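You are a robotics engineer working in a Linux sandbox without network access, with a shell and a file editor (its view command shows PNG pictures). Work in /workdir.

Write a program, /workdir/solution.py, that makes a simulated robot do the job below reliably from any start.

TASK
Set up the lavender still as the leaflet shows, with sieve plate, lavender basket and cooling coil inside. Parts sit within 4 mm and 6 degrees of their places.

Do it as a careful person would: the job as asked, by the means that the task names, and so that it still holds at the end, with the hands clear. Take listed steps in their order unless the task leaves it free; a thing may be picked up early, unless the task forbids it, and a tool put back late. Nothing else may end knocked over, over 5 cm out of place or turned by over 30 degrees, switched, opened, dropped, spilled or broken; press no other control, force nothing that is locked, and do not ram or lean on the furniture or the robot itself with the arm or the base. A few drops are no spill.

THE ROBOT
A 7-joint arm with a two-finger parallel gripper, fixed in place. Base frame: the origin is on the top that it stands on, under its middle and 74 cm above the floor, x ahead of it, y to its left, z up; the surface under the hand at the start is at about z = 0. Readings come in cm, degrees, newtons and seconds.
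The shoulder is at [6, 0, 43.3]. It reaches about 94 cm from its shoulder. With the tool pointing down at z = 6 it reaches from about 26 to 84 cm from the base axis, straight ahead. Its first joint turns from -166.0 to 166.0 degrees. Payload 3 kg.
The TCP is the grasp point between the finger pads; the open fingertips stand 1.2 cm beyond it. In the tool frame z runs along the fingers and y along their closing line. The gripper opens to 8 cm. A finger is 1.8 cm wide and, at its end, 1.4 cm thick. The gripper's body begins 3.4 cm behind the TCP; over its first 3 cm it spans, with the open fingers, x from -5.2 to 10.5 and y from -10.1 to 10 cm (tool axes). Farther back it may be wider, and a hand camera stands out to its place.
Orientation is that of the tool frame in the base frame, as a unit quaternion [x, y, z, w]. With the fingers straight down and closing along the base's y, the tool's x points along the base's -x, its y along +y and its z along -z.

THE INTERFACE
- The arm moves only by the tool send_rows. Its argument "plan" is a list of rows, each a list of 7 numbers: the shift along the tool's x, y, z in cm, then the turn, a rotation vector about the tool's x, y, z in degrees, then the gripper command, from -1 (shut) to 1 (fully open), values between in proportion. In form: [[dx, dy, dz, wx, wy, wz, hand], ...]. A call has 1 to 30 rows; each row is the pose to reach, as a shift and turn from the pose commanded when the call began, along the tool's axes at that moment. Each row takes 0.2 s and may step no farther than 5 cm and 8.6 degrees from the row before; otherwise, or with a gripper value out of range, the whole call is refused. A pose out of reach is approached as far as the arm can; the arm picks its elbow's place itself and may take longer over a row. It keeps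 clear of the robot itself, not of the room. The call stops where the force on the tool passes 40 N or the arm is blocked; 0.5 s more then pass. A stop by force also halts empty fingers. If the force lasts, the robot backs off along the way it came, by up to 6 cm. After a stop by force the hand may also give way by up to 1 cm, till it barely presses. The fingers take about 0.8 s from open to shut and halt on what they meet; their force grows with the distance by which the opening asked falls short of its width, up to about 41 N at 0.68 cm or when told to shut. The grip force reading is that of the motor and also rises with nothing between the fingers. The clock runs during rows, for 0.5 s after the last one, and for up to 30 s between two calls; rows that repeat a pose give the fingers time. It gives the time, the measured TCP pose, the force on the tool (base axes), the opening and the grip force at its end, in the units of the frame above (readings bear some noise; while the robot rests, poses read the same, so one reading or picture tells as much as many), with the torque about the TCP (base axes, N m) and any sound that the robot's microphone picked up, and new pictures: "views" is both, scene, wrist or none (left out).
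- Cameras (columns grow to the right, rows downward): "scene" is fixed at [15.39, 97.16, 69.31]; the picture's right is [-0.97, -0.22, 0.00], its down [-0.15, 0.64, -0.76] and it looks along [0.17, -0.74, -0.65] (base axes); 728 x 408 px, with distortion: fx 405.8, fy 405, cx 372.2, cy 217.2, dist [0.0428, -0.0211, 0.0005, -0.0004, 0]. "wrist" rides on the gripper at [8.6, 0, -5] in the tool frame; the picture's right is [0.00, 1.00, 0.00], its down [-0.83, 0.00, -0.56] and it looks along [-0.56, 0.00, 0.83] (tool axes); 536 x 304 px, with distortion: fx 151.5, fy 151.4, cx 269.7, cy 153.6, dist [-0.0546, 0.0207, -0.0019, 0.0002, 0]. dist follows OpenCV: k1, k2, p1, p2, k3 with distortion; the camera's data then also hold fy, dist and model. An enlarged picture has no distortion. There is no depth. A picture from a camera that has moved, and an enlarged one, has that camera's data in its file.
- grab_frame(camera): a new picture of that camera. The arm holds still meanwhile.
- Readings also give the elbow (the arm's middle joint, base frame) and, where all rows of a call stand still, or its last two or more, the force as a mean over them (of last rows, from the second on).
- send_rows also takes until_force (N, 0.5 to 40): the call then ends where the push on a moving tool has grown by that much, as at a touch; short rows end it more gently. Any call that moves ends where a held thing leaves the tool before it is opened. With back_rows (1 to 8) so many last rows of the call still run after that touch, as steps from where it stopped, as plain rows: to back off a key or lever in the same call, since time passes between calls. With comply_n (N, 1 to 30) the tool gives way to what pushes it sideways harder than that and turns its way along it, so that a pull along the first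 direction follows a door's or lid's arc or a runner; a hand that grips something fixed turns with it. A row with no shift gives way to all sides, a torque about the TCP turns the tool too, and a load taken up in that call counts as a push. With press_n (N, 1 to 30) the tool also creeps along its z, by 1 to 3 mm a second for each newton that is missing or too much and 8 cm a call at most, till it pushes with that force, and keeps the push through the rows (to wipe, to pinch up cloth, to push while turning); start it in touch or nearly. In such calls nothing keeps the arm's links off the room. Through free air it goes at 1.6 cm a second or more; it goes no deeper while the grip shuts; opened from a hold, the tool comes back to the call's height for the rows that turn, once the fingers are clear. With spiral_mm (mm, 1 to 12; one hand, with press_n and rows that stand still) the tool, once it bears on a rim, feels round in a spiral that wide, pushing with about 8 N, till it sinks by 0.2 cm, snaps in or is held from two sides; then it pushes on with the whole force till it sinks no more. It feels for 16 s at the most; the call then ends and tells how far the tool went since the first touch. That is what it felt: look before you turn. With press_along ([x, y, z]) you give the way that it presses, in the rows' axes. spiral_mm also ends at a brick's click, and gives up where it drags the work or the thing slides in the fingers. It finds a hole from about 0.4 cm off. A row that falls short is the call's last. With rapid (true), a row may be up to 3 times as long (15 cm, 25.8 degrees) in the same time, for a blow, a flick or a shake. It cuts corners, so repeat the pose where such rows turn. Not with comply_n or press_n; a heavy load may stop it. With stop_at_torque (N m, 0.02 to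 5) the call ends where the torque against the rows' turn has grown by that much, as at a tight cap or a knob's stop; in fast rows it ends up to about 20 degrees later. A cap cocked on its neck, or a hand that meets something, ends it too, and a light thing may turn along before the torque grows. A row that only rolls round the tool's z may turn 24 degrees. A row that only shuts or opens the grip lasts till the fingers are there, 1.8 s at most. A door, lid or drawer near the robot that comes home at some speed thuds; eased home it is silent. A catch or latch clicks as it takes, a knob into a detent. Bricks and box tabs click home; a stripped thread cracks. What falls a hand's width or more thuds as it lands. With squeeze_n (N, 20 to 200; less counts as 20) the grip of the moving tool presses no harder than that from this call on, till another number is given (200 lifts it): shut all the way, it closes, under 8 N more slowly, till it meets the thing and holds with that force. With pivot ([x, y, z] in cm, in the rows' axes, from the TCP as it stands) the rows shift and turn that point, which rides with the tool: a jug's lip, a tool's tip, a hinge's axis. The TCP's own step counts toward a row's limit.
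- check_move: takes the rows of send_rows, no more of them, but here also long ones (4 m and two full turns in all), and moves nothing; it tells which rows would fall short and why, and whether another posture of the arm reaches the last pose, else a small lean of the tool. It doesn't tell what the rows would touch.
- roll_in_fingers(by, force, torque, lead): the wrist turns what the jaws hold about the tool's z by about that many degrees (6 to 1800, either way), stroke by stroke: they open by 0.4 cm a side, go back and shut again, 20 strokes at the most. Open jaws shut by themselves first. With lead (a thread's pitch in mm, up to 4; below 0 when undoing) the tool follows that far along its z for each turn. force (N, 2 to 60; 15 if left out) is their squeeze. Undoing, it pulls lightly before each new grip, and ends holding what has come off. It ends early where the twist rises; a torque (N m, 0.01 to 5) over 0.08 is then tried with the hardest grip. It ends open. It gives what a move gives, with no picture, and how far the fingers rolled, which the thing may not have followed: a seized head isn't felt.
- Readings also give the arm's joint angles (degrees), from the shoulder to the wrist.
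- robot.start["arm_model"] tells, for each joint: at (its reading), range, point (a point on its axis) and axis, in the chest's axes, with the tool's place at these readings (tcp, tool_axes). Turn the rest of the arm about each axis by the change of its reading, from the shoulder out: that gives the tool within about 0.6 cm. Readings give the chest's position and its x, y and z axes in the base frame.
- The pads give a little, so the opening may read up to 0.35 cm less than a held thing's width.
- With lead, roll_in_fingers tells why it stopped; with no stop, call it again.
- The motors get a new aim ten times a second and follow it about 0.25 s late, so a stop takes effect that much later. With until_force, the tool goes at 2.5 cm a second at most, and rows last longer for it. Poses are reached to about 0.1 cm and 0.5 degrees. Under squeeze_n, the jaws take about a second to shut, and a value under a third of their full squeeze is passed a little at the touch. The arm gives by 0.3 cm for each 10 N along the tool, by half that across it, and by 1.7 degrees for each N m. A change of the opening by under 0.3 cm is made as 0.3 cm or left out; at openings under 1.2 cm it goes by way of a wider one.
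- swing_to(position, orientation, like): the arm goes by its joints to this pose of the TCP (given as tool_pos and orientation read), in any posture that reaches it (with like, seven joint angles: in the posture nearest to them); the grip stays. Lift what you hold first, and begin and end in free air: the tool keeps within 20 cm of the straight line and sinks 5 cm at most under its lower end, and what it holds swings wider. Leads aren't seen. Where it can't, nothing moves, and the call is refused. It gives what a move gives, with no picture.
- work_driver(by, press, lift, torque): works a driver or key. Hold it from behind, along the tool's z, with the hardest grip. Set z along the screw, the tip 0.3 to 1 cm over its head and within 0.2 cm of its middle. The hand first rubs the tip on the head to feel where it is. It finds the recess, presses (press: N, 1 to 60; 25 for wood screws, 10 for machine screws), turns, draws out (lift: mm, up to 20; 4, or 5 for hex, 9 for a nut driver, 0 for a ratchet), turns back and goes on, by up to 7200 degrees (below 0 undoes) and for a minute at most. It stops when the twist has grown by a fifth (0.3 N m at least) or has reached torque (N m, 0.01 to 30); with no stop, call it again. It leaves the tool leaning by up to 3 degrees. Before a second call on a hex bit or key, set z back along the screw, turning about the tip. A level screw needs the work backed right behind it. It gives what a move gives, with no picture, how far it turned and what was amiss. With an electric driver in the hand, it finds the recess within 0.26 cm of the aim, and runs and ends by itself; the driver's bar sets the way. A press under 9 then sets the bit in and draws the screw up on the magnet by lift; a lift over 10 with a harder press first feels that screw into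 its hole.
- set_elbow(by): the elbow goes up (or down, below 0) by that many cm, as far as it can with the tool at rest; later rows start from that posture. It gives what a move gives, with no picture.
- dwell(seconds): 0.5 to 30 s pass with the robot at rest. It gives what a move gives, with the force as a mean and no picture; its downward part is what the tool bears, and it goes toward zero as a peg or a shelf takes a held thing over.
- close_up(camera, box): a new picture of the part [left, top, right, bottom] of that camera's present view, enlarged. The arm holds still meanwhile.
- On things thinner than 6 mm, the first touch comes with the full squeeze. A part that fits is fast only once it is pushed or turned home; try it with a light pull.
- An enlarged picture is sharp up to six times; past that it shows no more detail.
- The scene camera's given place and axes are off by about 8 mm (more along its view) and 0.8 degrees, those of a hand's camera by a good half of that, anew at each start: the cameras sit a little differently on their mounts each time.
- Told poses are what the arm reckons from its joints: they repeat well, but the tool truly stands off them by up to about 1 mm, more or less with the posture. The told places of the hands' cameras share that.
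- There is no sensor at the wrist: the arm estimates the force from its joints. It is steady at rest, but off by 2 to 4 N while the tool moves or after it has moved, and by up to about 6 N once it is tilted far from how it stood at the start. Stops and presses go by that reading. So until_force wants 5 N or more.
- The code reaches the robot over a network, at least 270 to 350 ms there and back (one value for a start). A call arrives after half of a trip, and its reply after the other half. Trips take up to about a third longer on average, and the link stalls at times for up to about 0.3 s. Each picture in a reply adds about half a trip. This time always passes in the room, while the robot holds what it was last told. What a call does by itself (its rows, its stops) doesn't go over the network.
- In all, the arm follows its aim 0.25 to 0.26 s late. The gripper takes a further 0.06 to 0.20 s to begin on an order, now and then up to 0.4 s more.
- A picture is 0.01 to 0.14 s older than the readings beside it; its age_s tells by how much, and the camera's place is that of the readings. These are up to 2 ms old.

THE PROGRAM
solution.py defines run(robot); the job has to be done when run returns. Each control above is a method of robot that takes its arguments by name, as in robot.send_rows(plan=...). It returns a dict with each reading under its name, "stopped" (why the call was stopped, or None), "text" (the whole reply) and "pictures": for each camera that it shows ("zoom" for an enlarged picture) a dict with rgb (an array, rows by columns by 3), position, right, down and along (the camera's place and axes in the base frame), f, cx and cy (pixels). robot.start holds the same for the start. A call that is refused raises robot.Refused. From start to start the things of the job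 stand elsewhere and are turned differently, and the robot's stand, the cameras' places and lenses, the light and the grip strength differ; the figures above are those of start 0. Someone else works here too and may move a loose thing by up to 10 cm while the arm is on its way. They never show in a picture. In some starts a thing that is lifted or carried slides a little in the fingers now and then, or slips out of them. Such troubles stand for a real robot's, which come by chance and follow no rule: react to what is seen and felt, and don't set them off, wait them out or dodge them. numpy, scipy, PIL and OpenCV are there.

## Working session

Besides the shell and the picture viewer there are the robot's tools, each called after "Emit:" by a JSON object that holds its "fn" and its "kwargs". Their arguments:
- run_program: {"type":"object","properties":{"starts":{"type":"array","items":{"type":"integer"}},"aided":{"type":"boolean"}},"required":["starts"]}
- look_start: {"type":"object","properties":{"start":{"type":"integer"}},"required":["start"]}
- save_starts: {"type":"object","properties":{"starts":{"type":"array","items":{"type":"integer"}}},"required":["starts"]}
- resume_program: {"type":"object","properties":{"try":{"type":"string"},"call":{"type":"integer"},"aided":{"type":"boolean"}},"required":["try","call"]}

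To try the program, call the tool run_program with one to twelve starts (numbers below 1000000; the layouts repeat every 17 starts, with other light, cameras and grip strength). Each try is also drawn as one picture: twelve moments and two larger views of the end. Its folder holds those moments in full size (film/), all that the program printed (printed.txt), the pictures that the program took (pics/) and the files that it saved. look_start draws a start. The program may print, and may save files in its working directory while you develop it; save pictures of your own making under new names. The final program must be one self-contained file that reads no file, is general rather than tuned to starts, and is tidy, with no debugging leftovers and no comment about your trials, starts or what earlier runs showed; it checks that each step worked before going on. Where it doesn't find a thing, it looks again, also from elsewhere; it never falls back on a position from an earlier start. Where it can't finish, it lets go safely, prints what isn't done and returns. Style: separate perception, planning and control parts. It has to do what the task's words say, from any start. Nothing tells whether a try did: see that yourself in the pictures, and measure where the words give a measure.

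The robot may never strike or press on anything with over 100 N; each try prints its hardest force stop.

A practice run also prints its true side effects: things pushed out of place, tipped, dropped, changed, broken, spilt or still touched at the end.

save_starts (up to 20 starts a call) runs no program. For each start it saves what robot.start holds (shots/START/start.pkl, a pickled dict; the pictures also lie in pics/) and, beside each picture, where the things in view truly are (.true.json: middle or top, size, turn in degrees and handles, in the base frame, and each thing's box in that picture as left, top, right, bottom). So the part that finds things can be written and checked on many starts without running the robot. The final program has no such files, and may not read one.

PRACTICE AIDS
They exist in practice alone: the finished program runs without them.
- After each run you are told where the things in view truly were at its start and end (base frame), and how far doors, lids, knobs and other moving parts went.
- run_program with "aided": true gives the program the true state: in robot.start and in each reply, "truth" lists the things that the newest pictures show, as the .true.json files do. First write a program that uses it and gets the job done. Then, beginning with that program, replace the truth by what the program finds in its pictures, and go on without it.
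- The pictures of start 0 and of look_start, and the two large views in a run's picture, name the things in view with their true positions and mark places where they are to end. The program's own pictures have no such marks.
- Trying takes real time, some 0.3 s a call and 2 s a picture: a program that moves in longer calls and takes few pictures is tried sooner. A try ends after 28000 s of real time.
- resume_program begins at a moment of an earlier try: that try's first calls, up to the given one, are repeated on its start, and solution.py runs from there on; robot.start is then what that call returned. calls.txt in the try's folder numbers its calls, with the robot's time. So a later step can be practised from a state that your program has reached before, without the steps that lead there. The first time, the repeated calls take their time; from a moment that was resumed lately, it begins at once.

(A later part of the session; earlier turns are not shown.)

```bash
cd /workdir && cat src/h_plan.py
```

```text
# ======================================================================
# Planning: free space, grasps, ways in and out, and paths
# ======================================================================

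TRAVEL_MARGIN = 2.0
LEAST_ROOM = 0.12
PICK_GAPS, RELEASE_GAPS = (2.0, 1.0), (1.2, 0.6)  # how much wider than the part the fingers open
LOOKOUT_HEIGHT = 13.5  # the empty hand comes in above every loose part

Grasp = namedtuple("Grasp", "cost tool width")  # the tool's pose in the part's frame
# The part's pose and depth in its seat; the tool's offsets from there on its way out; the posture at the end of that way.
Visit = namedtuple("Visit", "cost pose depth route joints opening")
Plan = namedtuple("Plan", "cost grasp pick place")


PALM_FIELD, FINGER_FIELD = Field(PALM, 0.2), Field(Body(*fingers_at(0.0).shapes[:3]), 0.08)
HAND_CORNERS = np.concatenate([fingers_at(FULL_OPENING).corners, PALM.corners])


def hand_distance(tool, opening, columns):
    """How far the hand is from the nearest of the points, which are the columns of an array."""
    back = inverse(tool).astype(np.float32)
    own = back[:3, :3] @ columns + back[:3, 3:]
    palm = PALM_FIELD.nearest(own)
    own[1] = np.abs(own[1]) - opening / 2
    return min(palm, FINGER_FIELD.nearest(own))


def columns_of(points):
    return np.ascontiguousarray(points.T, np.float32)


class Space:
    """The things on the table as clouds of points, with the room that the robot has among them."""

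    PLINTH_POINTS = PLINTH.surface(1.2)
    PLINTH_COLUMNS = columns_of(PLINTH_POINTS[PLINTH_POINTS[:, 2] < 60])
    # Balls that cover the arm: the joint whose frame holds the ball, its place in that frame, its radius.
    BALLS = ((2, (4, 0, -12), 7.0), (3, (0, 0, 0), 8.5), (3, (-8, 0, 9), 7.0), (3, (-8, 0, 18), 7.0),
             (4, (0, 4, -11), 7.0), (4, (0, -4, -11), 7.0), (5, (0, 5, 0), 6.5), (5, (0, -5, 0), 6.5),
             (6, (0, 0, -4), 5.5), (6, (0, 0, 1), 5.5))

    def __init__(self, kinematics, things):
        self.kinematics = kinematics
        clouds = [apply(thing.pose, thing.kind.points) for thing in things]
        self.clouds = [columns_of(cloud) for cloud in clouds]
        self.lows = np.array([cloud.min(axis=0) for cloud in clouds]).reshape(-1, 3)
        self.highs = np.array([cloud.max(axis=0) for cloud in clouds]).reshape(-1, 3)
        self.tree = cKDTree(np.concatenate(clouds + [self.PLINTH_POINTS]))

    def hand_room(self, tool, opening, limit=TRAVEL_MARGIN):
        """The room round the hand; the fingertips may come close to the table, and the robot shuns its plinth."""
        corners = apply(tool, HAND_CORNERS)
        low, high = corners.min(axis=0) - limit, corners.max(axis=0) + limit
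        if low[2] + limit < 0.08:
            return 0.0
        room = min(limit, np.min(corners[:, 2] + np.where(HAND_CORNERS[:, 2] > -1, 0.9, -0.3)))
        for k in np.flatnonzero(np.all((self.lows < high) & (self.highs > low), axis=1)):
            room = min(room, hand_distance(tool, opening, self.clouds[k]))
            if room < 0:
                return room
        if low[0] < 16 and low[1] < 23 and high[1] > -14:
            room = min(room, hand_distance(tool, FULL_OPENING, self.PLINTH_COLUMNS) - 0.6)
        return room

    def load_room(self, tool, load, limit=TRAVEL_MARGIN):
        """The room round the points of a held part, which are given in the tool's frame."""
        points = apply(tool, load)
        return min(limit, points[:, 2].min(), self.tree.query(points, distance_upper_bound=limit)[0].min())

    def arm_room(self, joints, limit=TRAVEL_MARGIN):
        frames = self.kinematics.frames(joints)
        centres = np.stack([frames[..., k, :3, :3] @ at + frames[..., k, :3, 3] for k, at, _ in self.BALLS], axis=-2)
        reach = np.minimum(self.tree.query(centres, distance_upper_bound=10 + limit)[0], centres[..., 2])
        return np.minimum((reach - [radius for _, _, radius in self.BALLS]).min(axis=-1), limit)

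    def room(self, tool, opening, load, limit=TRAVEL_MARGIN):
        room = self.hand_room(tool, opening, limit)
        return room if load is None or room <= 0 else self.load_room(tool, load, room)


@functools.lru_cache(maxsize=None)
def grasps_of(kind):
    """The ways to hold a part, the handiest first."""
    found = []
    tilts = [0] + [sign * t for t in (8, 15, 22, 30, 40, 50, 60, 75, 90, 110, 130, 150) for sign in (-1, 1)] + [180]
    for hold, tilt in itertools.product(kind.holds, tilts):
        upward = math.copysign(1, math.cos(math.radians(tilt)) + 1e-6)
        rise = FINGERTIP * abs(math.cos(math.radians(tilt))) + PAD_HALF_WIDTH * abs(math.sin(math.radians(tilt)))
        length = hold.high - hold.low
        for tips in np.arange(-0.72, length - 0.6, 0.45 if length < 4 else 0.9):
            overlap = min(length, tips + 2 * PAD_HALF_WIDTH) - max(tips, 0)
            height = (hold.low if upward > 0 else hold.high) + upward * (tips + rise)
            tool = hold.at @ tool_down((0, 0, height), 0, tilt)
            if overlap > 0.6 and hand_distance(tool, hold.width + 0.8, columns_of(kind.points)) > 0.1:
                above = np.clip((tool[2, 3] - kind.weight[2]) / 2, -1, 1)
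                cost = hold.cost + min(abs(tilt), 90) / 30 + 1.5 * (1.6 - min(overlap, 1.6)) + 0.5 * (1 - above)
                found.append(Grasp(cost, tool, hold.width))
    return sorted(found, key=lambda grasp: grasp.cost)


def load_of(kind, grasp):
    """Points on the part, in the tool's frame."""
    return apply(inverse(grasp.tool), kind.bulk.surface(1.0))


class Planner:
    """Plans for one part among the other things, from the posture that the arm has now."""

    def __init__(self, kinematics, things, joints, failed=()):
        self.kinematics, self.joints, self.failed = kinematics, np.asarray(joints), failed
        self.space = Space(kinematics, things)

    def distance(self, joints):
        """A cost for the way from the present posture."""
        return np.abs((joints - self.joints) / (400, 300, 300, 300, 300, 300, 300)).sum(axis=-1)

    def effort(self, joints):
        return self.kinematics.strain(joints) + self.distance(joints)

    def transfer(self, kind, pose, depth, goals):
        """The best grasp with which the part can be taken from `depth` deep in a seat and set at one of the goals."""
        best, bound, patience = None, 25.0, np.inf
        for grasp in grasps_of(kind):
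            patience -= 1
            if grasp.cost + 1.0 >= bound or patience < 0:
                break
            height = max(LOOKOUT_HEIGHT, np.linalg.norm(load_of(kind, grasp), axis=1).max() + 2.5)  # room to dangle
            pick = self.visit(kind, kind.spins(pose), grasp, depth, PICK_GAPS, bound - grasp.cost, height)
            place = pick and self.placing(kind, goals, grasp, bound - grasp.cost - pick.cost)
            if place:
                best = Plan(grasp.cost + pick.cost + place.cost, grasp, pick, place)
                bound, patience = best.cost - 0.4, 4 * (pick.cost + place.cost) ** 1.5
        return best

    def placing(self, kind, goals, grasp, bound=25.0):
        """The best way to set the held part at one of the goals: (pose, depth of the seat) pairs, the best first."""
        for goal, depth in goals:
            visit = self.visit(kind, kind.spins(goal), grasp, depth, RELEASE_GAPS, bound)
            if visit:
                return visit
        return None

    def visit(self, kind, poses, grasp, depth, gaps, bound, height=0.0):
        """The best way for the hand to come to the part, or to leave it, at one of these poses."""
        tools = np.array(poses) @ grasp.tool
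        efforts = np.maximum(*(self.kinematics.least_costs(shift(z=rise) @ tools, self.effort) for rise in (0, depth + 2)))
        openings = [min(grasp.width + extra, FULL_OPENING) for extra in gaps]
        queue = [(effort, k, None, None) for k, effort in enumerate(efforts) if tools[k, 2, 2] < 0.3
                 and not any(np.all(np.less(gap(tools[k], other), (1, 12))) for other in self.failed)]
        heapq.heapify(queue)
        best, tries = None, 0
        while queue and queue[0][0] < bound - 0.2 and tries < (3 if best else 9):
            _, k, cost, opening = heapq.heappop(queue)
            if cost is None:
                cost, opening = min((0.5 * n + self.crowding(self.space.hand_room(tools[k], opening, 1.2)), opening)
                                    for n, opening in enumerate(openings))
                heapq.heappush(queue, (efforts[k] + cost, k, cost, opening))
                continue
            tries += 1
            for extra, route in self.routes(kind, poses[k], grasp, depth, opening, height):
                effort, joints = self.postures_along(tools[k], moved(tools[k], route[-1]))
                if cost + extra + effort < bound:
                    bound = cost + extra + effort
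                    best = Visit(bound, poses[k], depth, route, joints, opening)
                if effort < efforts[k] + 0.7:
                    break
        return best

    @staticmethod
    def crowding(room):
        return 3.0 * (1.2 - room) ** 2 if room >= LEAST_ROOM else np.inf

    def routes(self, kind, pose, grasp, depth, opening, height):
        """Ways out to free air: straight up for the depth of the seat, then on upward or at a slant."""
        tool, load = pose @ grasp.tool, load_of(kind, grasp)
        own = columns_of(apply(pose, kind.points))
        outward = level(heading(tool[:3, 3] - self.kinematics.shoulder))
        first = depth + 3.0
        for extra, way in ((0.0, UP), (0.3, unit(UP + 0.5 * outward)), (0.6, unit(UP + 1.5 * outward)),
                           (0.5, unit(0.3 * UP - tool[:3, 2]))):
            offsets = [UP * h for h in np.linspace(0, first, int(first) + 1)[1:]]
            offsets += [UP * first + way * s for s in np.arange(1.0, 19.0)]
            tightest, at_start = 1.2, None
            for offset in offsets:
                there = moved(tool, offset)
                room = self.space.hand_room(there, opening, TRAVEL_MARGIN + 0.3)
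                beside = hand_distance(there, opening, own)
                carried = self.space.load_room(there, load, TRAVEL_MARGIN + 0.3) if offset[2] > depth + 0.9 else None
                at_start = carried if at_start is None else at_start
                tightest = min(tightest, room)
                if room < LEAST_ROOM or beside < 0.05 or (carried is not None and carried < min(0.7, at_start - 0.2)):
                    break
                if offset[2] > max(first, 5.0, height - tool[2, 3]) and min(room, beside, carried) > TRAVEL_MARGIN + 0.2:
                    yield extra + self.crowding(tightest) / 3, [UP * first, offset]
                    break

    def postures_along(self, spot, outside):
        """The cost of the arm's postures from a tool pose out to another, and its posture out there."""
        kinematics = self.kinematics
        inner, outer = kinematics.postures(spot), kinematics.postures(outside)
        if not len(inner) or not len(outer):
            return np.inf, None
        hard = kinematics.strain(inner)[:, None] + np.maximum(np.abs(inner[:, None] - outer).max(axis=2) - 30, 0) / 10

        def nearest(joints):
            return np.argmin(np.abs(joints[:, None, 3:] - outer[:, 3:]).max(axis=2)
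                             + 0.1 * np.abs(joints[:, None, 2] - outer[:, 2]), axis=1)

        def cost(joints):
            own = kinematics.strain(joints)
            return np.maximum(own, hard.min(axis=0)[nearest(joints)]) + 0.2 * own + self.distance(joints)

        joints = kinematics.best(outside, cost)
        within = inner[hard[:, nearest(joints[None])[0]].argmin()]
        if self.space.arm_room(within) < 1.0 or self.space.arm_room(joints) < TRAVEL_MARGIN:
            return np.inf, None
        return cost(joints[None])[0], joints

    def parking(self, kind, avoid):
        """Goals on the roomiest spots of the table for setting a part down, in order to take it anew."""
        spots = np.array([level(a) * r for a in range(-80, 81, 4) for r in range(38, 63, 3)])
        beside = [self.space.tree.query(spots + UP * z)[0] for z in (2, 10, 18)]
        merit = np.minimum(np.min([beside[0] + 3, *beside[1:]], axis=0), 16) - np.linalg.norm(spots - avoid, axis=1) / 30
        merit[np.linalg.norm(spots - avoid, axis=1) < 8] = -np.inf
        chosen = []
        for spot in spots[np.argsort(-merit)]:
            if len(chosen) < 2 and all(np.linalg.norm(spot - other) > 10 for other in chosen):
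                chosen.append(spot)
        tilts = (0, *kind.rests[:1]) if kind.foot > 0.5 and kind.period < 360 else kind.rests[:1]
        return [(moved(pose, spot), 0.0) for tilt in tilts for spot in chosen for pose in kind.attitudes(tilt, 60)]

    def lookout(self, point, distance, yaws, screens=()):
        """The handiest posture from which the camera sees a point, facing one of these ways; or None."""
        tools = [tool_down((0, 0, 0), yaw, tilt) for yaw in yaws for tilt in (0, -15, 15, -30)]
        tools = [moved(tool, point - apply(tool, LENS + distance * CLEAR_SIGHT)) for tool in tools]
        efforts = self.kinematics.least_costs(tools, self.effort) + np.tile((0, 0.2, 0.2, 0.5), len(yaws))
        for k in np.argsort(efforts)[:np.sum(efforts < 8)]:
            if (self.space.hand_room(tools[k], FULL_OPENING, 2.8) >= 2.8
                    and unhidden(np.array([point]), apply(tools[k], LENS), screens)[0]):
                joints = self.kinematics.best(tools[k], self.effort)
                if joints is not None and self.space.arm_room(joints) >= TRAVEL_MARGIN:
                    return joints
        return None


class Router:
    """Finds ways for the arm through free air, from its present posture, with the points of a held part if any."""

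    SWEEP = np.array([0.6, 0.6, 0.3, 0.5, 0.25, 0.25, 0.12])  # about how far a degree of each joint moves the hand
    STRIDE = np.array([10, 12, 10, 7, 20, 14, 25])

    def __init__(self, space, joints, opening, load):
        self.space, self.kinematics, self.joints, self.opening, self.load = space, space.kinematics, joints, opening, load
        self.tool = self.kinematics.tool(joints)
        self.room_here = space.room(self.tool, opening, load)

    def path(self, goal):
        """Postures through which the arm can swing to the posture `goal`, or None."""
        if self.free(self.joints, goal):
            return [goal]
        free = functools.lru_cache(None)(lambda first, last: self.free(np.array(first), np.array(last)))
        ends = [self.escapes(self.joints), self.escapes(goal)]
        for (_, first), (_, last) in sorted(itertools.product(*ends), key=lambda pair: pair[0][0] + pair[1][0]):
            stops = [tuple(posture) for posture in (self.joints, first, last, goal)]
            if free(*stops[:2]) and free(*stops[2:]) and free(*stops[1:3]):
                return self.shortened([self.joints, first, last, goal])
        return self.detour(goal)

    def escapes(self, joints):
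        """The posture itself and others above it, with their costs."""
        tool, found = self.kinematics.tool(joints), [(0.0, joints)]
        outward = level(heading(tool[:3, 3] - self.kinematics.shoulder))
        for rise, out in itertools.product((0, 5, 10, 16, 23, 32, 42), (0, -9, 9, -20, 18)):
            if (rise or out) and tool[2, 3] + rise < 62:
                other = self.kinematics.best(moved(tool, rise * UP + out * outward), lambda q: (
                    self.kinematics.strain(q) + np.sum(((q - joints) / 40) ** 2, axis=-1)))
                if other is not None and self.kinematics.margin(other) > 3:
                    found.append((rise + abs(out) / 2 + np.abs(other - joints).max() / 20, other))
        return found

    def detour(self, goal, rounds=900):
        """Grow random chains of postures from both ends, favouring high ones, till two of them can be joined."""
        random = np.random.default_rng(0)
        trees = [[self.joints]], [[goal]]
        for k in range(rounds):
            own, other = trees[k % 2], trees[1 - k % 2]
            heights = np.minimum(self.kinematics.tool(np.array([chain[-1] for chain in own]))[:, 2, 3], 50)
            chain = own[np.argmax(heights + random.gumbel(size=len(own)) * 6)]
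            posture = np.clip(chain[-1] + random.normal(size=7) * self.STRIDE * random.uniform(0.3, 1.3),
                              self.kinematics.low + 4, self.kinematics.high - 4)
            if self.free(chain[-1], posture):
                own.append(chain + [posture])
                for near in sorted(other, key=lambda end: np.abs(end[-1] - posture) @ self.SWEEP)[:2]:
                    if self.free(posture, near[-1]):
                        return self.shortened((own[-1] + near[::-1])[::-1 if k % 2 else 1])
        return None

    def shortened(self, stops):
        """The stops after the first, without those that can be skipped."""
        if len(stops) == 1:
            return []
        k = next(k for k in range(len(stops) - 1, 0, -1) if k == 1 or self.free(stops[0], stops[k]))
        return [stops[k]] * bool(np.any(stops[k] != stops[0])) + self.shortened(stops[k:])

    def free(self, first, last):
        """Whether the joints can go straight from one posture to the other; less room will do near a tight start."""
        count = int(np.abs(last - first) @ self.SWEEP / 1.2) + 2
        joints = np.linspace(first, last, count)
        tools = self.kinematics.tool(joints)
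        gone = np.linalg.norm(tools[:, :3, 3] - self.tool[:3, 3], axis=1)
        needed = np.minimum(TRAVEL_MARGIN, self.room_here - 0.2 + gone / 8) - 0.01
        order = sorted(range(count), key=lambda k: (k % 8 > 0, k % 2))
        return bool(np.all(tools[:, 2, 2] < 0.4)
                    and all(self.space.room(tools[k], self.opening, self.load) >= needed[k] for k in order)
                    and np.all(self.space.arm_room(joints) >= needed - 1.0))
```

```bash
cd /workdir && cat src/k_job.py dev/w.py dev/head.py; cat dev/sum.sh dev/vv.py dev/p1.py dev/worlds.py dev/common.py
```

```text
# ======================================================================
# Control: the job
# ======================================================================

class Lost(Trouble):
    """The part is not where it was thought to be."""


class Assembler:
    """Takes the parts one by one to their seats."""

    SQUEEZE = 45.0
    ATTEMPTS = 7

    def __init__(self, robot):
        self.scout = Scout(robot)
        self.arm, self.eyes, self.scene = self.scout.arm, self.scout.eyes, self.scout.scene
        self.grasp = self.intended = None  # how the part sits in the fingers, and how it was meant to
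        self.way_out = []  # tool poses that lead back to free air

    def assemble(self):
        self.scout.survey()
        for part in self.scene.parts:
            self.install(part)

    def install(self, part):
        lost = part.pose is None
        self.scout.failed.clear()
        for _ in range(self.ATTEMPTS):
            try:
                self.back_out()
                if lost:
                    self.scout.find(part)
                    lost = False
                if self.grasp is None:
                    self.pick(part)
                self.place(part)
                if part.seated:
                    return
            except Trouble as trouble:
                print(f"{part.name}: {trouble}")
                lost = lost or isinstance(trouble, (Slipped, Lost))
                if isinstance(trouble, Slipped):
                    part.pose, self.grasp = self.arm.tool @ inverse(self.grasp.tool), None
                    part.pose = moved(part.pose, -UP * corners_of(part)[:, 2].min())
        raise Trouble(f"the {part.name} could not be seated")

    def back_out(self):
        while self.way_out:
            self.arm.slide(self.way_out[0], touch=20.0)
            self.way_out.pop(0)

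    def creep(self, target, touch=9.0):
        """Slide to a tool pose; a blocked way is not tried again."""
        if not (self.arm.can_slide(target) and self.arm.slide(target, touch=touch)):
            self.scout.failed.append(target)
            raise Trouble("the hand's way is blocked")

    # ---- picking ----

    def plan(self, part):
        """A plan that takes the part to its seat, or else to a place where it can be taken anew."""
        planner, kind, depth = self.scout.planner(part), part.kind, self.scene.depth_of(part)
        plan = (planner.transfer(kind, part.pose, depth, [(self.scene.seat_of(part), kind.depth)])
                or planner.transfer(kind, part.pose, depth, self.parking(planner, part)))
        if plan is None:
            raise Trouble("there is no way to take it")
        return plan

    def parking(self, planner, part):
        holes = [(hole, HOLE_DEPTH) for hole in self.scene.holes_for(part.kind)]
        return holes + planner.parking(part.kind, part.middle)

    def approach(self, part):
        """Bring the hand over the part, planning anew as long as things there are found to have moved."""
        for _ in range(4):
            plan, near = self.plan(part), self.scene.loose_near(part, 25.0)
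            before = [corners_of(thing) for thing in [part, *near]]
            self.scout.travel(plan.pick.joints)
            self.arm.open(plan.pick.opening)
            wide = self.eyes.tile()
            self.scene.refresh([wide], near)
            if self.scene.refit([self.eyes.on(corners_of(part), 2.0)], part, slack_at_rest(part.pose)) < PLAUSIBLE:
                if not self.scene.follow([wide], part):
                    raise Lost("it is not where it was")
            elif all(np.abs(corners_of(thing) - old).max() < 0.8 for thing, old in zip([part, *near], before)):
                return plan
        raise Trouble("things keep moving")

    def pick(self, part):
        plan = self.approach(part)
        kind, grasp, visit = part.kind, plan.grasp, plan.pick

        def spot():
            return kind.spun(part.pose, visit.pose) @ grasp.tool

        self.way_out = [moved(spot(), visit.route[-1])]
        self.creep(moved(spot(), visit.route[0]))
        if self.scene.refit([self.eyes.on(corners_of(part))], part, slack_at_rest(part.pose)) < PLAUSIBLE / 2:
            raise Trouble("it is not under the hand")
        self.way_out = [moved(spot(), offset) for offset in visit.route]
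        self.creep(moved(spot(), visit.route[0]))
        self.creep(spot())
        if not self.arm.grip(grasp.width, self.SQUEEZE):
            self.arm.open(visit.opening)
            self.scout.failed.append(spot())
            raise Trouble("the fingers did not get hold of it")
        self.grasp = self.intended = grasp
        self.back_out()

    # ---- placing ----

    def observe(self, part, supports=(), expected=0.4):
        """Measure how the part sits in the fingers, and where the things are that it is to stand on."""
        scene, tool = self.scene, self.arm.tool
        part.pose = tool @ inverse(self.grasp.tool)
        mouths = [corners[corners[:, 2] > corners[:, 2].max() - 3] for corners in map(corners_of, supports)
                  if np.ptp(corners[:, :2], axis=0).max() < 20]
        if supports:
            mouths.append(apply(scene.seat_of(part), part.kind.body.corners))
        views = [self.eyes.on(np.concatenate([corners_of(part), *mouths]))]
        find = scene.search(views, part).in_hand(part.kind, part.pose, tool, expected)
        if find.score < min(expected, PLAUSIBLE):
            wide = scene.search([self.eyes.tile()], part).swung(part.kind, part.pose, tool)
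            find = best_of([find, wide])
        part.pose = find.pose
        self.grasp = self.grasp._replace(tool=inverse(part.pose) @ tool)
        for thing in supports:
            scene.refit(views, thing, SEATED, PLAUSIBLE / 2)

    def place(self, part):
        """Set the held part in its seat; where the grasp is not fit for that, put it down to take it anew."""
        self.observe(part)
        planner, kind = self.scout.planner(part), part.kind
        shifted = np.abs(apply(inverse(self.grasp.tool) @ self.intended.tool, np.eye(3) * 3) - np.eye(3) * 3).max() > 0.35
        grasp = self.grasp if shifted else self.intended
        visit = planner.placing(kind, [(self.scene.seat_of(part), kind.depth)], grasp)
        if visit:
            self.insert(part, visit, lambda: self.scene.seat_of(part), self.scene.supports(part))
            self.confirm(part)
            return
        visit = planner.placing(kind, self.parking(planner, part), grasp)
        if visit is None:
            raise Trouble("there is no place to put it")
        self.insert(part, visit, lambda: visit.pose, [])

    def insert(self, part, visit, goal, supports):
        """Carry the part to its goal, line it up at the mouth, lower it and let go."""
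        arm, kind = self.arm, part.kind

        def spot(offset):
            return moved(kind.spun(goal(), visit.pose) @ self.grasp.tool, offset)

        self.scout.travel(visit.joints, part, load_of(kind, self.grasp))
        planned = self.grasp.tool
        self.observe(part, supports)
        if not np.all(np.less(gap(planned, self.grasp.tool), (0.6, 6))):
            raise Trouble("it has moved in the fingers")
        self.way_out = [spot(visit.route[-1])]
        self.creep(spot(visit.route[-1]))
        self.creep(spot(visit.route[0]))
        self.way_out = [spot(offset) for offset in visit.route]
        for height in [visit.depth + 0.7] + [1.2] * (visit.depth > 3):
            for _ in range(3):
                self.creep(spot(UP * height))
                self.observe(part, supports, 0.0)
                if np.all(np.less(gap(arm.tool, spot(UP * height)), (0.12, 1.0))):
                    break
        for push in (8.0, 14.0):
            arm.slide(spot(UP * -0.1), 1.2, push)
            self.observe(part, supports, 0.0)
            short = arm.tool[2, 3] - spot(0)[2, 3]
            if short < 0.35:
                break
        else:
            raise Trouble(f"it stopped {short:.1f} cm short of its seat")
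        self.way_out = [moved(arm.tool, offset) for offset in visit.route]
        arm.open(visit.opening)
        self.grasp = None
        self.back_out()

    def confirm(self, part):
        """See whether the part has stayed in its seat; in doubt, look from all sides."""
        scene = self.scene
        part.seated = (scene.sits([self.eyes.on(corners_of(part), 2.0)], part)
                       or scene.sits(self.scout.views_round(part, (20, 20, 20), 3.0), part))
        if not part.seated:
            raise Lost("it has not stayed in its seat")


def run(robot):
    assembler = Assembler(robot)
    try:
        assembler.assemble()
    except Trouble as trouble:
        print("Stopped:", trouble)
    print("Not done:", [part.name for part in assembler.scene.parts if not part.seated])
# ---------------- development wrapper: logs only ----------------
import pickle, time, traceback, os
np.set_printoptions(precision=2,suppress=True,linewidth=200)
LOGF=open('log.txt','w'); VIEWS=[]; T0=time.time()
def log(*a): print('%4d %4.0fs'%(PX.n,time.time()-T0),*a,file=LOGF,flush=True)
class Proxy:
    def __init__(s,r,start): s.r=r; s.start=start; s.Refused=r.Refused; s.n=0; s.truth={}; s.last=[]
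    def __getattr__(s,name):
        f=getattr(s.r,name)
        def call(**k):
            s.n+=1
            try: rep=f(**k)
            except s.r.Refused as e: log('REFUSED',name,str(e)[:150]); raise
            if rep.get('truth'):
                s.last=rep['truth']
                for t in rep['truth']: s.truth[t['name']]=t
            if rep.get('stopped'): log('  stop',name,str(rep['stopped']).replace('the force on the tool changed by as much as was asked','touch')[:60 if 'as was asked' not in str(rep['stopped']) else 26],rep.get('force'),rep.get('tool_pos'))
            for line in rep['text'].split('\n'):
                if line.startswith(('sound','heard')) : log('  ',line[:100])
            if name=='check_move' and 'every row' not in rep['text']: log('  check',rep['text'][:200])
            return rep
        return call
def err(t):
    c=[u for u in PX.last if u['name'].endswith(t.name)]
    if not c or t.pose is None: return '-'
    P=apply(t.pose,t.kind.body.corners); m=t.middle if abs(t.pose[2,2])<.99 or t.kind.period else (P.min(0)+P.max(0))/2
    u=min(c,key=lambda u:np.linalg.norm(m-u['centre']))
    return 'err%s tilt %.1f/%s'%((m-u['centre']).round(2),angle_between(t.pose[:3,2],UP),u['tilt'])+(' yaw%.1f'%wrap(heading(t.pose[:3,0])-u['yaw'],t.kind.period) if t.kind.period else '')
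def hook(cls,name,after=None,before=None):
    f=getattr(cls,name)
    def g(self,*a,**k):
        if before: before(self,*a,**k)
        t=time.time(); r=f(self,*a,**k)
        if after: after(self,r,time.time()-t,*a,**k)
        return r
    setattr(cls,name,g)
def snap(sc): return [(t.name,None if t.pose is None else t.pose.copy(),t.seated) for t in [sc.stand,*sc.parts,*sc.others]]
def on_tile(e,v,dt,*a,**k):
    if VIEWS: VIEWS[-1].setdefault('after',snap(A.scene))
    VIEWS.append(dict(n=PX.n,png=cv2.imencode('.png',v.rgb)[1],told=v.told,f=v.f,centre=v.centre,tool=v.tool,opening=e.arm.opening,mount=e.optics.mount,gain=e.optics.gain,before=snap(A.scene),truth=PX.last,joints=e.arm.joints))
hook(Eyes,'tile',on_tile)
FITS=[]
hook(Search,'fitted',lambda s,r,dt,*a,**k: FITS.append(int(100*r.score)))
def on_refit(sc,r,dt,views,t,*a):
    VIEWS[-1].setdefault('refit',[]).append((t.name,t.pose.copy(),r))
    if len(views)<4: log('    refit',t.name,'s%.2f'%r,err(t))
hook(Scene,'refit',on_refit)
hook(Scene,'sits',lambda sc,r,dt,v,t: (VIEWS[-1].update(after=snap(sc)),log('  sits' if r else '  NOT SITS',FITS[-3:],err(t),'rel',t.pose[:3,3]-sc.seat_of(t)[:3,3])))
hook(Scene,'follow',lambda sc,r,dt,v,t,*a: log('  FOLLOW',t.name,r,t.middle,err(t),'%.0fs'%dt))
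def on_obs(a,r,dt,part,sup=(),*x):
    VIEWS[-1].update(after=snap(a.scene),held=part.name)
    d=inverse(a.intended.tool)@a.grasp.tool; e=''
    if sup:
        s=part.kind.spun(a.scene.seat_of(part),part.pose); e='toseat %s %.1f'%(part.pose[:3,3]-s[:3,3],gap(s,part.pose)[1])
    log('  held',FITS[:7],'shift',d[:3,3],vector_of(d[:3,:3]).round(1),err(part),e,'w%.2f'%a.arm.opening,'F',a.arm.force)
hook(Assembler,'observe',on_obs,lambda *a,**k: FITS.clear())
def tilt_of(T): return angle_between(T[:3,2],-UP)
def on_plan(a,p,dt,part): log(' plan',part.name,'c%.1f(%.1f %.1f)'%(p.cost,p.pick.cost,p.place.cost),'grasp',p.grasp.tool[:3,3],'w',p.grasp.width,'tilts %.0f %.0f'%(tilt_of(p.pick.pose@p.grasp.tool),tilt_of(p.place.pose@p.grasp.tool)),'open',p.pick.opening,p.place.opening,'depth',p.pick.depth,p.place.depth,'%.0fs'%dt)
hook(Assembler,'plan',on_plan)
hook(Assembler,'insert',None,lambda a,part,v,g,s: log(' insert' if s else ' PARK',part.name,'c%.1f'%v.cost,v.pose[:3,3],'tilt %.0f'%tilt_of(v.pose@a.grasp.tool),v.joints.round()))
hook(Scout,'travel',lambda s,r,dt,j,*a: np.abs(s.arm.joints-j).max()>6 and log('  posture off',s.arm.joints-j))
hook(Scout,'find',None,lambda s,p: log(' FIND',p.name))
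def on_survey(s,r,dt):
    sc=s.scene; m=sc.optics.mount; PX.last=list(PX.truth.values())
    log('survey mount',m[:3,3],vector_of(m[:3,:3]),'missing',[t.name for t in sc.missing()])
    for t in sc.things(): log('    ',t.name,t.middle,err(t))
hook(Scout,'survey',on_survey)
def before_install(a,part):
    pickle.dump(dict(start=PX.start,things=snap(a.scene),gain=a.scene.optics.gain,mount=a.scene.optics.mount,asked=a.arm.asked),open('state_%s.pkl'%part.name.replace(' ','_'),'wb'))
    log('=====',part.name)
hook(Assembler,'install',None,before_install)
_print=print
def print(*a,**k):
    _print(*a,**k)
    if 'file' not in k: log('!!',*a)
KINDS={k.name:k for k in (PARTS_BOARD,LEAFLET,PLANT,PHIAL,WALL)}
RESUME=None; UNTIL=None
try: exec(open('/workdir/dev/cfg.py').read())
except OSError: pass
_run=run; _init=Assembler.__init__
def init(self,robot):
    global A
    A=self; _init(self,robot)
    if RESUME:
        sc=self.scene; sc.optics.gain,sc.optics.mount=S['gain'],S['mount']
        for n,p,seated in S['things']:
            if n in sc.named: sc.named[n].pose,sc.named[n].seated=p,seated
            else: sc.others.append(Thing(KINDS[n],p))
        self.arm.read(robot.dwell(seconds=0.5)); self.arm.asked=S['asked']; self.scout.survey=lambda: None
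    f=self.install
    def inst(part):
        if part.name==UNTIL: raise KeyboardInterrupt
        if not part.seated: f(part)
    self.install=inst
Assembler.__init__=init
def run(robot):
    global PX,S
    if RESUME: S=pickle.load(open(RESUME,'rb'))
    PX=Proxy(robot,S['start'] if RESUME else {k:v for k,v in robot.start.items()})
    try: _run(PX)
    except KeyboardInterrupt: pass
    except Exception: print(traceback.format_exc()[-900:])
    finally:
        if VIEWS: VIEWS[-1].setdefault('after',snap(A.scene))
        pickle.dump(VIEWS,open('views.pkl','wb'))
import functools
import heapq
import itertools
import math
from collections import namedtuple

import cv2
import numpy as np
from scipy.spatial import cKDTree
from scipy.spatial.transform import Rotation

#!/bin/bash
# sum.sh RUN [START] : the notable lines of a run's log
for d in /workdir/runs/$(printf %03d $1)_start$2*; do echo "## $(basename $d)"; grep -E '!!|FOLLOW|NOT SITS|FIND|PARK|REFUSED|check|posture off|sound|heard|survey' $d/log.txt | cut -c1-170; tail -1 $d/log.txt | cut -c1-12; done
from worlds import *
KINDS['wall']=WALL
def views_of(run,start=''):
    d=glob.glob(f'/workdir/runs/{run:03d}_start{start}*')[0]; return pickle.load(open(d+'/views.pkl','rb'))
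def view_of(e,o=None):
    if o is None: o=Optics(); o.mount,o.gain=e['mount'],e['gain']
    T=e['told']; pic=dict(rgb=cv2.imdecode(e['png'],1),right=T[:3,0],down=T[:3,1],along=T[:3,2],position=T[:3,3],f=e['f'],cx=e['centre'][0],cy=e['centre'][1])
    return View(pic,o,e['tool'],e['opening'])
def scene_of(snap,o=None):
    sc=Scene(o or Optics())
    for n,p,*seated in snap:
        if n in sc.named: sc.named[n].pose=p; sc.named[n].seated=bool(seated and seated[0])
        else: sc.others.append(Thing(KINDS[n],p))
    return sc
def draw(e,names,key='after',s=2):
    v=view_of(e); sc=scene_of(e[key]); outs=[]
    for t in sc.things():
        if any(n in t.name for n in names) and v.shows(t.middle,t.kind.body.reach):
            outs.append(Outline(v,v.camera,t.kind.body,t.pose,screens_before(v,t.middle,t.kind.body.reach,sc.search([v],t).screens)).match(2))
    return overlay(v,outs,s)
if __name__=='__main__':
    run,start=(sys.argv[1].split(':')+[''])[:2]; V={e['n']:e for e in views_of(int(run),start)}
    ns=[int(x) for x in sys.argv[3:]]; names=sys.argv[2].split(',')
    mont([draw(V[n],names) for n in ns],2 if len(ns)>1 else 1,'/workdir/v/a.png',1 if len(ns)<2 else 0.62,ns)
from vv import *
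START=pickle.load(open('/workdir/shots/0/start.pkl','rb'))
def world(s):
    sc=scene_of(pickle.load(open(f'/workdir/dev/w{s}.pkl','rb'))['things'])
    if s==1: sc.named['funnel'].pose=shift(18,-78.8)
    return sc
def tilt_of(T): return angle_between(T[:3,2],-UP)
if __name__=='__main__':
  K=Kinematics(START)
  for s in map(int,sys.argv[1:]):
    sc=world(s); q=np.array(START['joint angles'],float); out=[]; T0=time.time()
    for part in sc.parts:
      for attempt in range(3):
        t0=time.time(); k=part.kind; g=sc.seat_of(part); depth=sc.depth_of(part); P=Planner(K,sc.things(part),q); tag=''
        plan=P.transfer(k,part.pose,depth,[(g,k.depth)])
        if plan is None: tag='PARK '; plan=P.transfer(k,part.pose,depth,[(h,HOLE_DEPTH) for h in sc.holes_for(k)]+P.parking(k,part.middle))
        t1=time.time()
        if plan is None: out.append(k.name+' NOPLAN'); part.pose=g; break
        a=Router(Space(K,sc.things()),q,8,None).path(plan.pick.joints)
        b=Router(Space(K,sc.things(part)),plan.pick.joints,plan.grasp.width,load_of(k,plan.grasp)).path(plan.place.joints)
        q=plan.place.joints; part.pose=plan.place.pose
        if tag or not a or not b or plan.cost>6 or time.time()-t0>8: out.append('%s%s c%.0f(%.0f %.0f) t%.0f,%.0f p%s%s %.0f+%.0fs'%(tag,k.name.split()[-1][:6],plan.cost,plan.pick.cost,plan.place.cost,tilt_of(plan.pick.pose@plan.grasp.tool),tilt_of(plan.place.pose@plan.grasp.tool),len(a) if a else 'NONE',len(b) if b else 'NONE',t1-t0,time.time()-t1))
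        if not tag: break
    print(s,'%.0fs'%(time.time()-T0),' | '.join(out),flush=True)
from common import *
import glob
def rundir(s): return glob.glob(f'/workdir/runs/01[12]_start{s}')[0]
def survey(s):
    L=pickle.load(open(rundir(s)+'/log.pkl','rb'))
    for e in L: e['pic']['rgb']=cv2.imdecode(e['pic']['png'],1)
    return L
def truths(s):
    T=[]
    def add(t):
        if not any(u['name']==t['name'] and np.linalg.norm(np.subtract(u['centre'],t['centre']))<2 for u in T): T.append(t)
    for e in pickle.load(open(rundir(s)+'/log.pkl','rb')):
        for t in e['truth'] or []: add(t)
    for d in glob.glob('/workdir/shots/*'):
        if int(os.path.basename(d))%17==s:
            for f in glob.glob(d+'/pics/*.true.json')+glob.glob(d+'/*.true.json'):
                j=json.load(open(f)); j=j if isinstance(j,list) else j.get('things',j)
                for t in j:
                    if t['name'] in ('lavender plant','oil phial','leaflet','parts board'): add(t)
    return T
if __name__=='__main__':
  for s in range(17):
    T=truths(s)
    print(s,[(t['name'][:9],t['centre'][:2],t['yaw']) for t in T if t['name'] in ('lavender plant','leaflet')],[(t['name'],t['centre'],t['yaw'],t['tilt'],t['size']) for t in T if t['tilt']>3])
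KINDS={k.name:k for k in (STAND,*PARTS,PARTS_BOARD,LEAFLET,PLANT,PHIAL)}
def pose_of(t):
    """model pose from a truth entry (upright things only)"""
    c=np.array(t['centre'],float); k=KINDS[t['name']]; z0=t['foot_top_z'][0]
    T=frame([c[0],c[1],0])@turn(z=t['yaw'])
    if t['tilt']>3: return None
    if 'ring' in k.name: return T@shift(y=-0.7,z=z0)
    if k.name=='swan neck': return T@shift(x=-8,z=z0)
    if k.name=='parts board': return T@shift(x=-8,y=3.5)
    if k.name in('leaflet','still stand','lavender plant'): return T
    return T@shift(z=z0)
KINDS['still stand']=STAND
import os,sys,pickle,time,json; sys.path.insert(0,'/workdir/dev')
exec(open('/workdir/dev/head.py').read())
for _f in sorted(f[:-3] for f in os.listdir('/workdir/src')): exec(open(f'/workdir/src/{_f}.py').read())
from lg import load,bgr,mont
np.set_printoptions(precision=2,suppress=True,linewidth=170)
def overlay(view,outs,s=2,crop=True):
    im=cv2.resize(view.rgb[:,:,::-1],None,fx=s,fy=s,interpolation=cv2.INTER_CUBIC)
    for o in outs:
        for p,k in zip(o.pixels,o.support()):
            x,y=((p+.5)*s-.5).round().astype(int); im[max(y-(s>1),0):y+1,max(x-(s>1),0):x+1]=(0,255,0) if k>.3 else (255,0,255)
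    return im
class Opt:
    def __init__(s): s.mount=np.eye(4); s.gain=np.ones(3)
def mkview(e,o=None): return View(e['pic'],o or Opt(),frame(e['p'],e['R']),e['w'])
def truthof(L):
    T={}
    for e in L:
        for t in e['truth'] or []: T.setdefault(t['name'],t)
    return T
```

```bash
cd /workdir && ls runs | tail -12 && du -sh runs && df -h /workdir | tail -1 && grep -E 'sits|SITS|plan|=====' runs/021_start4/log.txt | grep -v '=====' | cut -c1-175
```

```text
016_start10
017_start10
018_start4
018_start7
019_start4
019_start7
020_start4
020_start7
021_start0
021_start10
021_start4
021_start7
1.4G	runs
/dev/vda        252G  2.9G   79G   4% /
  42  106s      lavender plant [ 63.58 -35.97   5.15] err[ -0.12  -0.47 -10.75] tilt 0.0/0
  42  106s      lavender plant [ 62.56 -55.93   5.15] err[ -1.14 -20.43 -10.75] tilt 0.0/0
  42  106s  plan spirit burner c2.7(0.9 0.3) grasp [0.   0.   4.38] w 1.2 tilts 0 0 open 3.2 2.4 depth 0.0 0.7 1s
  75  142s   sits [52, 65, 65] err[ 0.16  0.06 -0.04] tilt 0.1/0 rel [-0.03 -0.01  0.  ]
  75  142s  plan large ring c4.3(2.7 0.1) grasp [ 0.   -4.6   1.38] w 1.2000000000000002 tilts 0 0 open 3.2 2.4000000000000004 depth 0.0 1.4 0s
 105  183s   sits [16, 63, 65] err[-0.21  1.17  0.02] tilt 0.1/0 yaw0.0 rel [0.02 0.06 0.  ]
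 105  183s  plan boiler c0.3(0.2 0.1) grasp [0.   0.   7.18] w 5.8 tilts 0 0 open 7.8 7.0 depth 0.0 0.9 0s
 135  212s   sits [1, 67, 66] err[ 0.13 -0.03  0.02] tilt 0.1/0 rel [ 0.01 -0.01  0.  ]
 135  214s  plan sieve plate c5.0(0.4 3.2) grasp [0.   0.   2.93] w 1.2 tilts 0 0 open 3.2 1.7999999999999998 depth 0.0 1.6 2s
 167  242s   sits [22, 30, 8] err[ 0.12  0.02 -0.01] tilt 2.3/0 rel [ 0.   -0.02  0.01]
 167  242s  plan short column c0.3(0.3 0.0) grasp [0.   0.   6.08] w 5.7 tilts 0 0 open 7.7 6.9 depth 0.0 1.1 0s
 199  275s   sits [12, 57, 60] err[ 0.11 -0.05 -0.01] tilt 0.1/0 rel [-0.05 -0.04 -0.  ]
 199  276s  plan lavender basket c2.9(0.4 2.5) grasp [0.   0.   6.73] w 1.2 tilts 0 0 open 3.2 2.4 depth 0.0 5.2 1s
 239  309s   sits [45, 44, 12] err[ 0.12  0.01 -0.04] tilt 0.1/0 rel [-0.05 -0.05 -0.  ]
 239  309s  plan onion dome c0.5(0.5 0.0) grasp [0.   0.   6.58] w 2.15 tilts 0 0 open 4.15 3.3499999999999996 depth 0.0 1.0 0s
 271  346s   sits [18, 66, 67] err[ 0.12 -0.05  0.04] tilt 0.1/0 rel [ 0.03 -0.05  0.  ]
 271  348s  plan blue flask c6.6(0.7 4.0) grasp [0.   0.   5.92] w 2.3 tilts 15 15 open 4.3 3.5 depth 0.0 0.7 2s
 308  390s   sits [33, 33, 33] err[ 0.03 -0.06  0.03] tilt 0.2/0 rel [ 0.03 -0.01  0.  ]
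 308  392s  plan funnel c4.9(0.8 2.2) grasp [0.   0.   4.23] w 4.0 tilts 22 22 open 6.0 5.2 depth 0.0 1.4 2s
 342  431s   sits [18, 60, 61] err[ 0.06 -0.03  0.03] tilt 0.2/0 rel [ 0.08 -0.03  0.  ]
 342  432s  plan small ring c6.7(1.0 4.0) grasp [ 0.   -3.33  1.49] w 1.33 tilts 8 8 open 3.33 2.5300000000000002 depth 0.0 1.4 1s
 378  474s   sits [47, 68, 69] err[0.87 0.88 0.03] tilt 0.1/0 yaw0.5 rel [ 0.01 -0.02 -0.  ]
 378  479s  plan tall cooler c3.6(1.3 1.6) grasp [0.   0.   8.03] w 5.72 tilts 22 22 open 7.72 6.92 depth 0.0 0.9 5s
 413  511s   sits [4, 45, 62] err[ 0.02 -0.04  0.2 ] tilt 0.3/0 rel [-0.07  0.07  0.17]
 413  512s  plan cooling coil c2.1(0.3 0.9) grasp [ 0.    0.   13.93] w 2.15 tilts 22 22 open 4.15 3.3499999999999996 depth 2.0 11.6 1s
 448  577s   sits [50, 67, 68] err[ 0.07 -0.06  0.2 ] tilt 0.3/1 rel [ 0.1  -0.09  0.  ]
 448  577s  plan swan neck c1.4(0.6 0.7) grasp [7.   0.   8.08] w 1.28 tilts 0 0 open 3.2800000000000002 2.48 depth 2.0 1.4 0s
 452  579s     refit lavender plant s0.41 err[ -0.12  -0.47 -10.75] tilt 0.0/0
 483  618s   sits [0, 56, 64] err[ 0.08 -0.01 -0.01] tilt 0.0/0 yaw0.5 rel [0.01 0.06 0.  ]
 483  619s  plan thermometer c2.0(1.0 0.1) grasp [0.   0.   2.43] w 3.33 tilts 0 0 open 5.33 4.53 depth 0.0 1.5 0s
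 520  655s   sits [39, 62, 58] err[ 0.15 -0.01  0.04] tilt 0.0/0 rel [-0.56  0.13 -0.  ]
```

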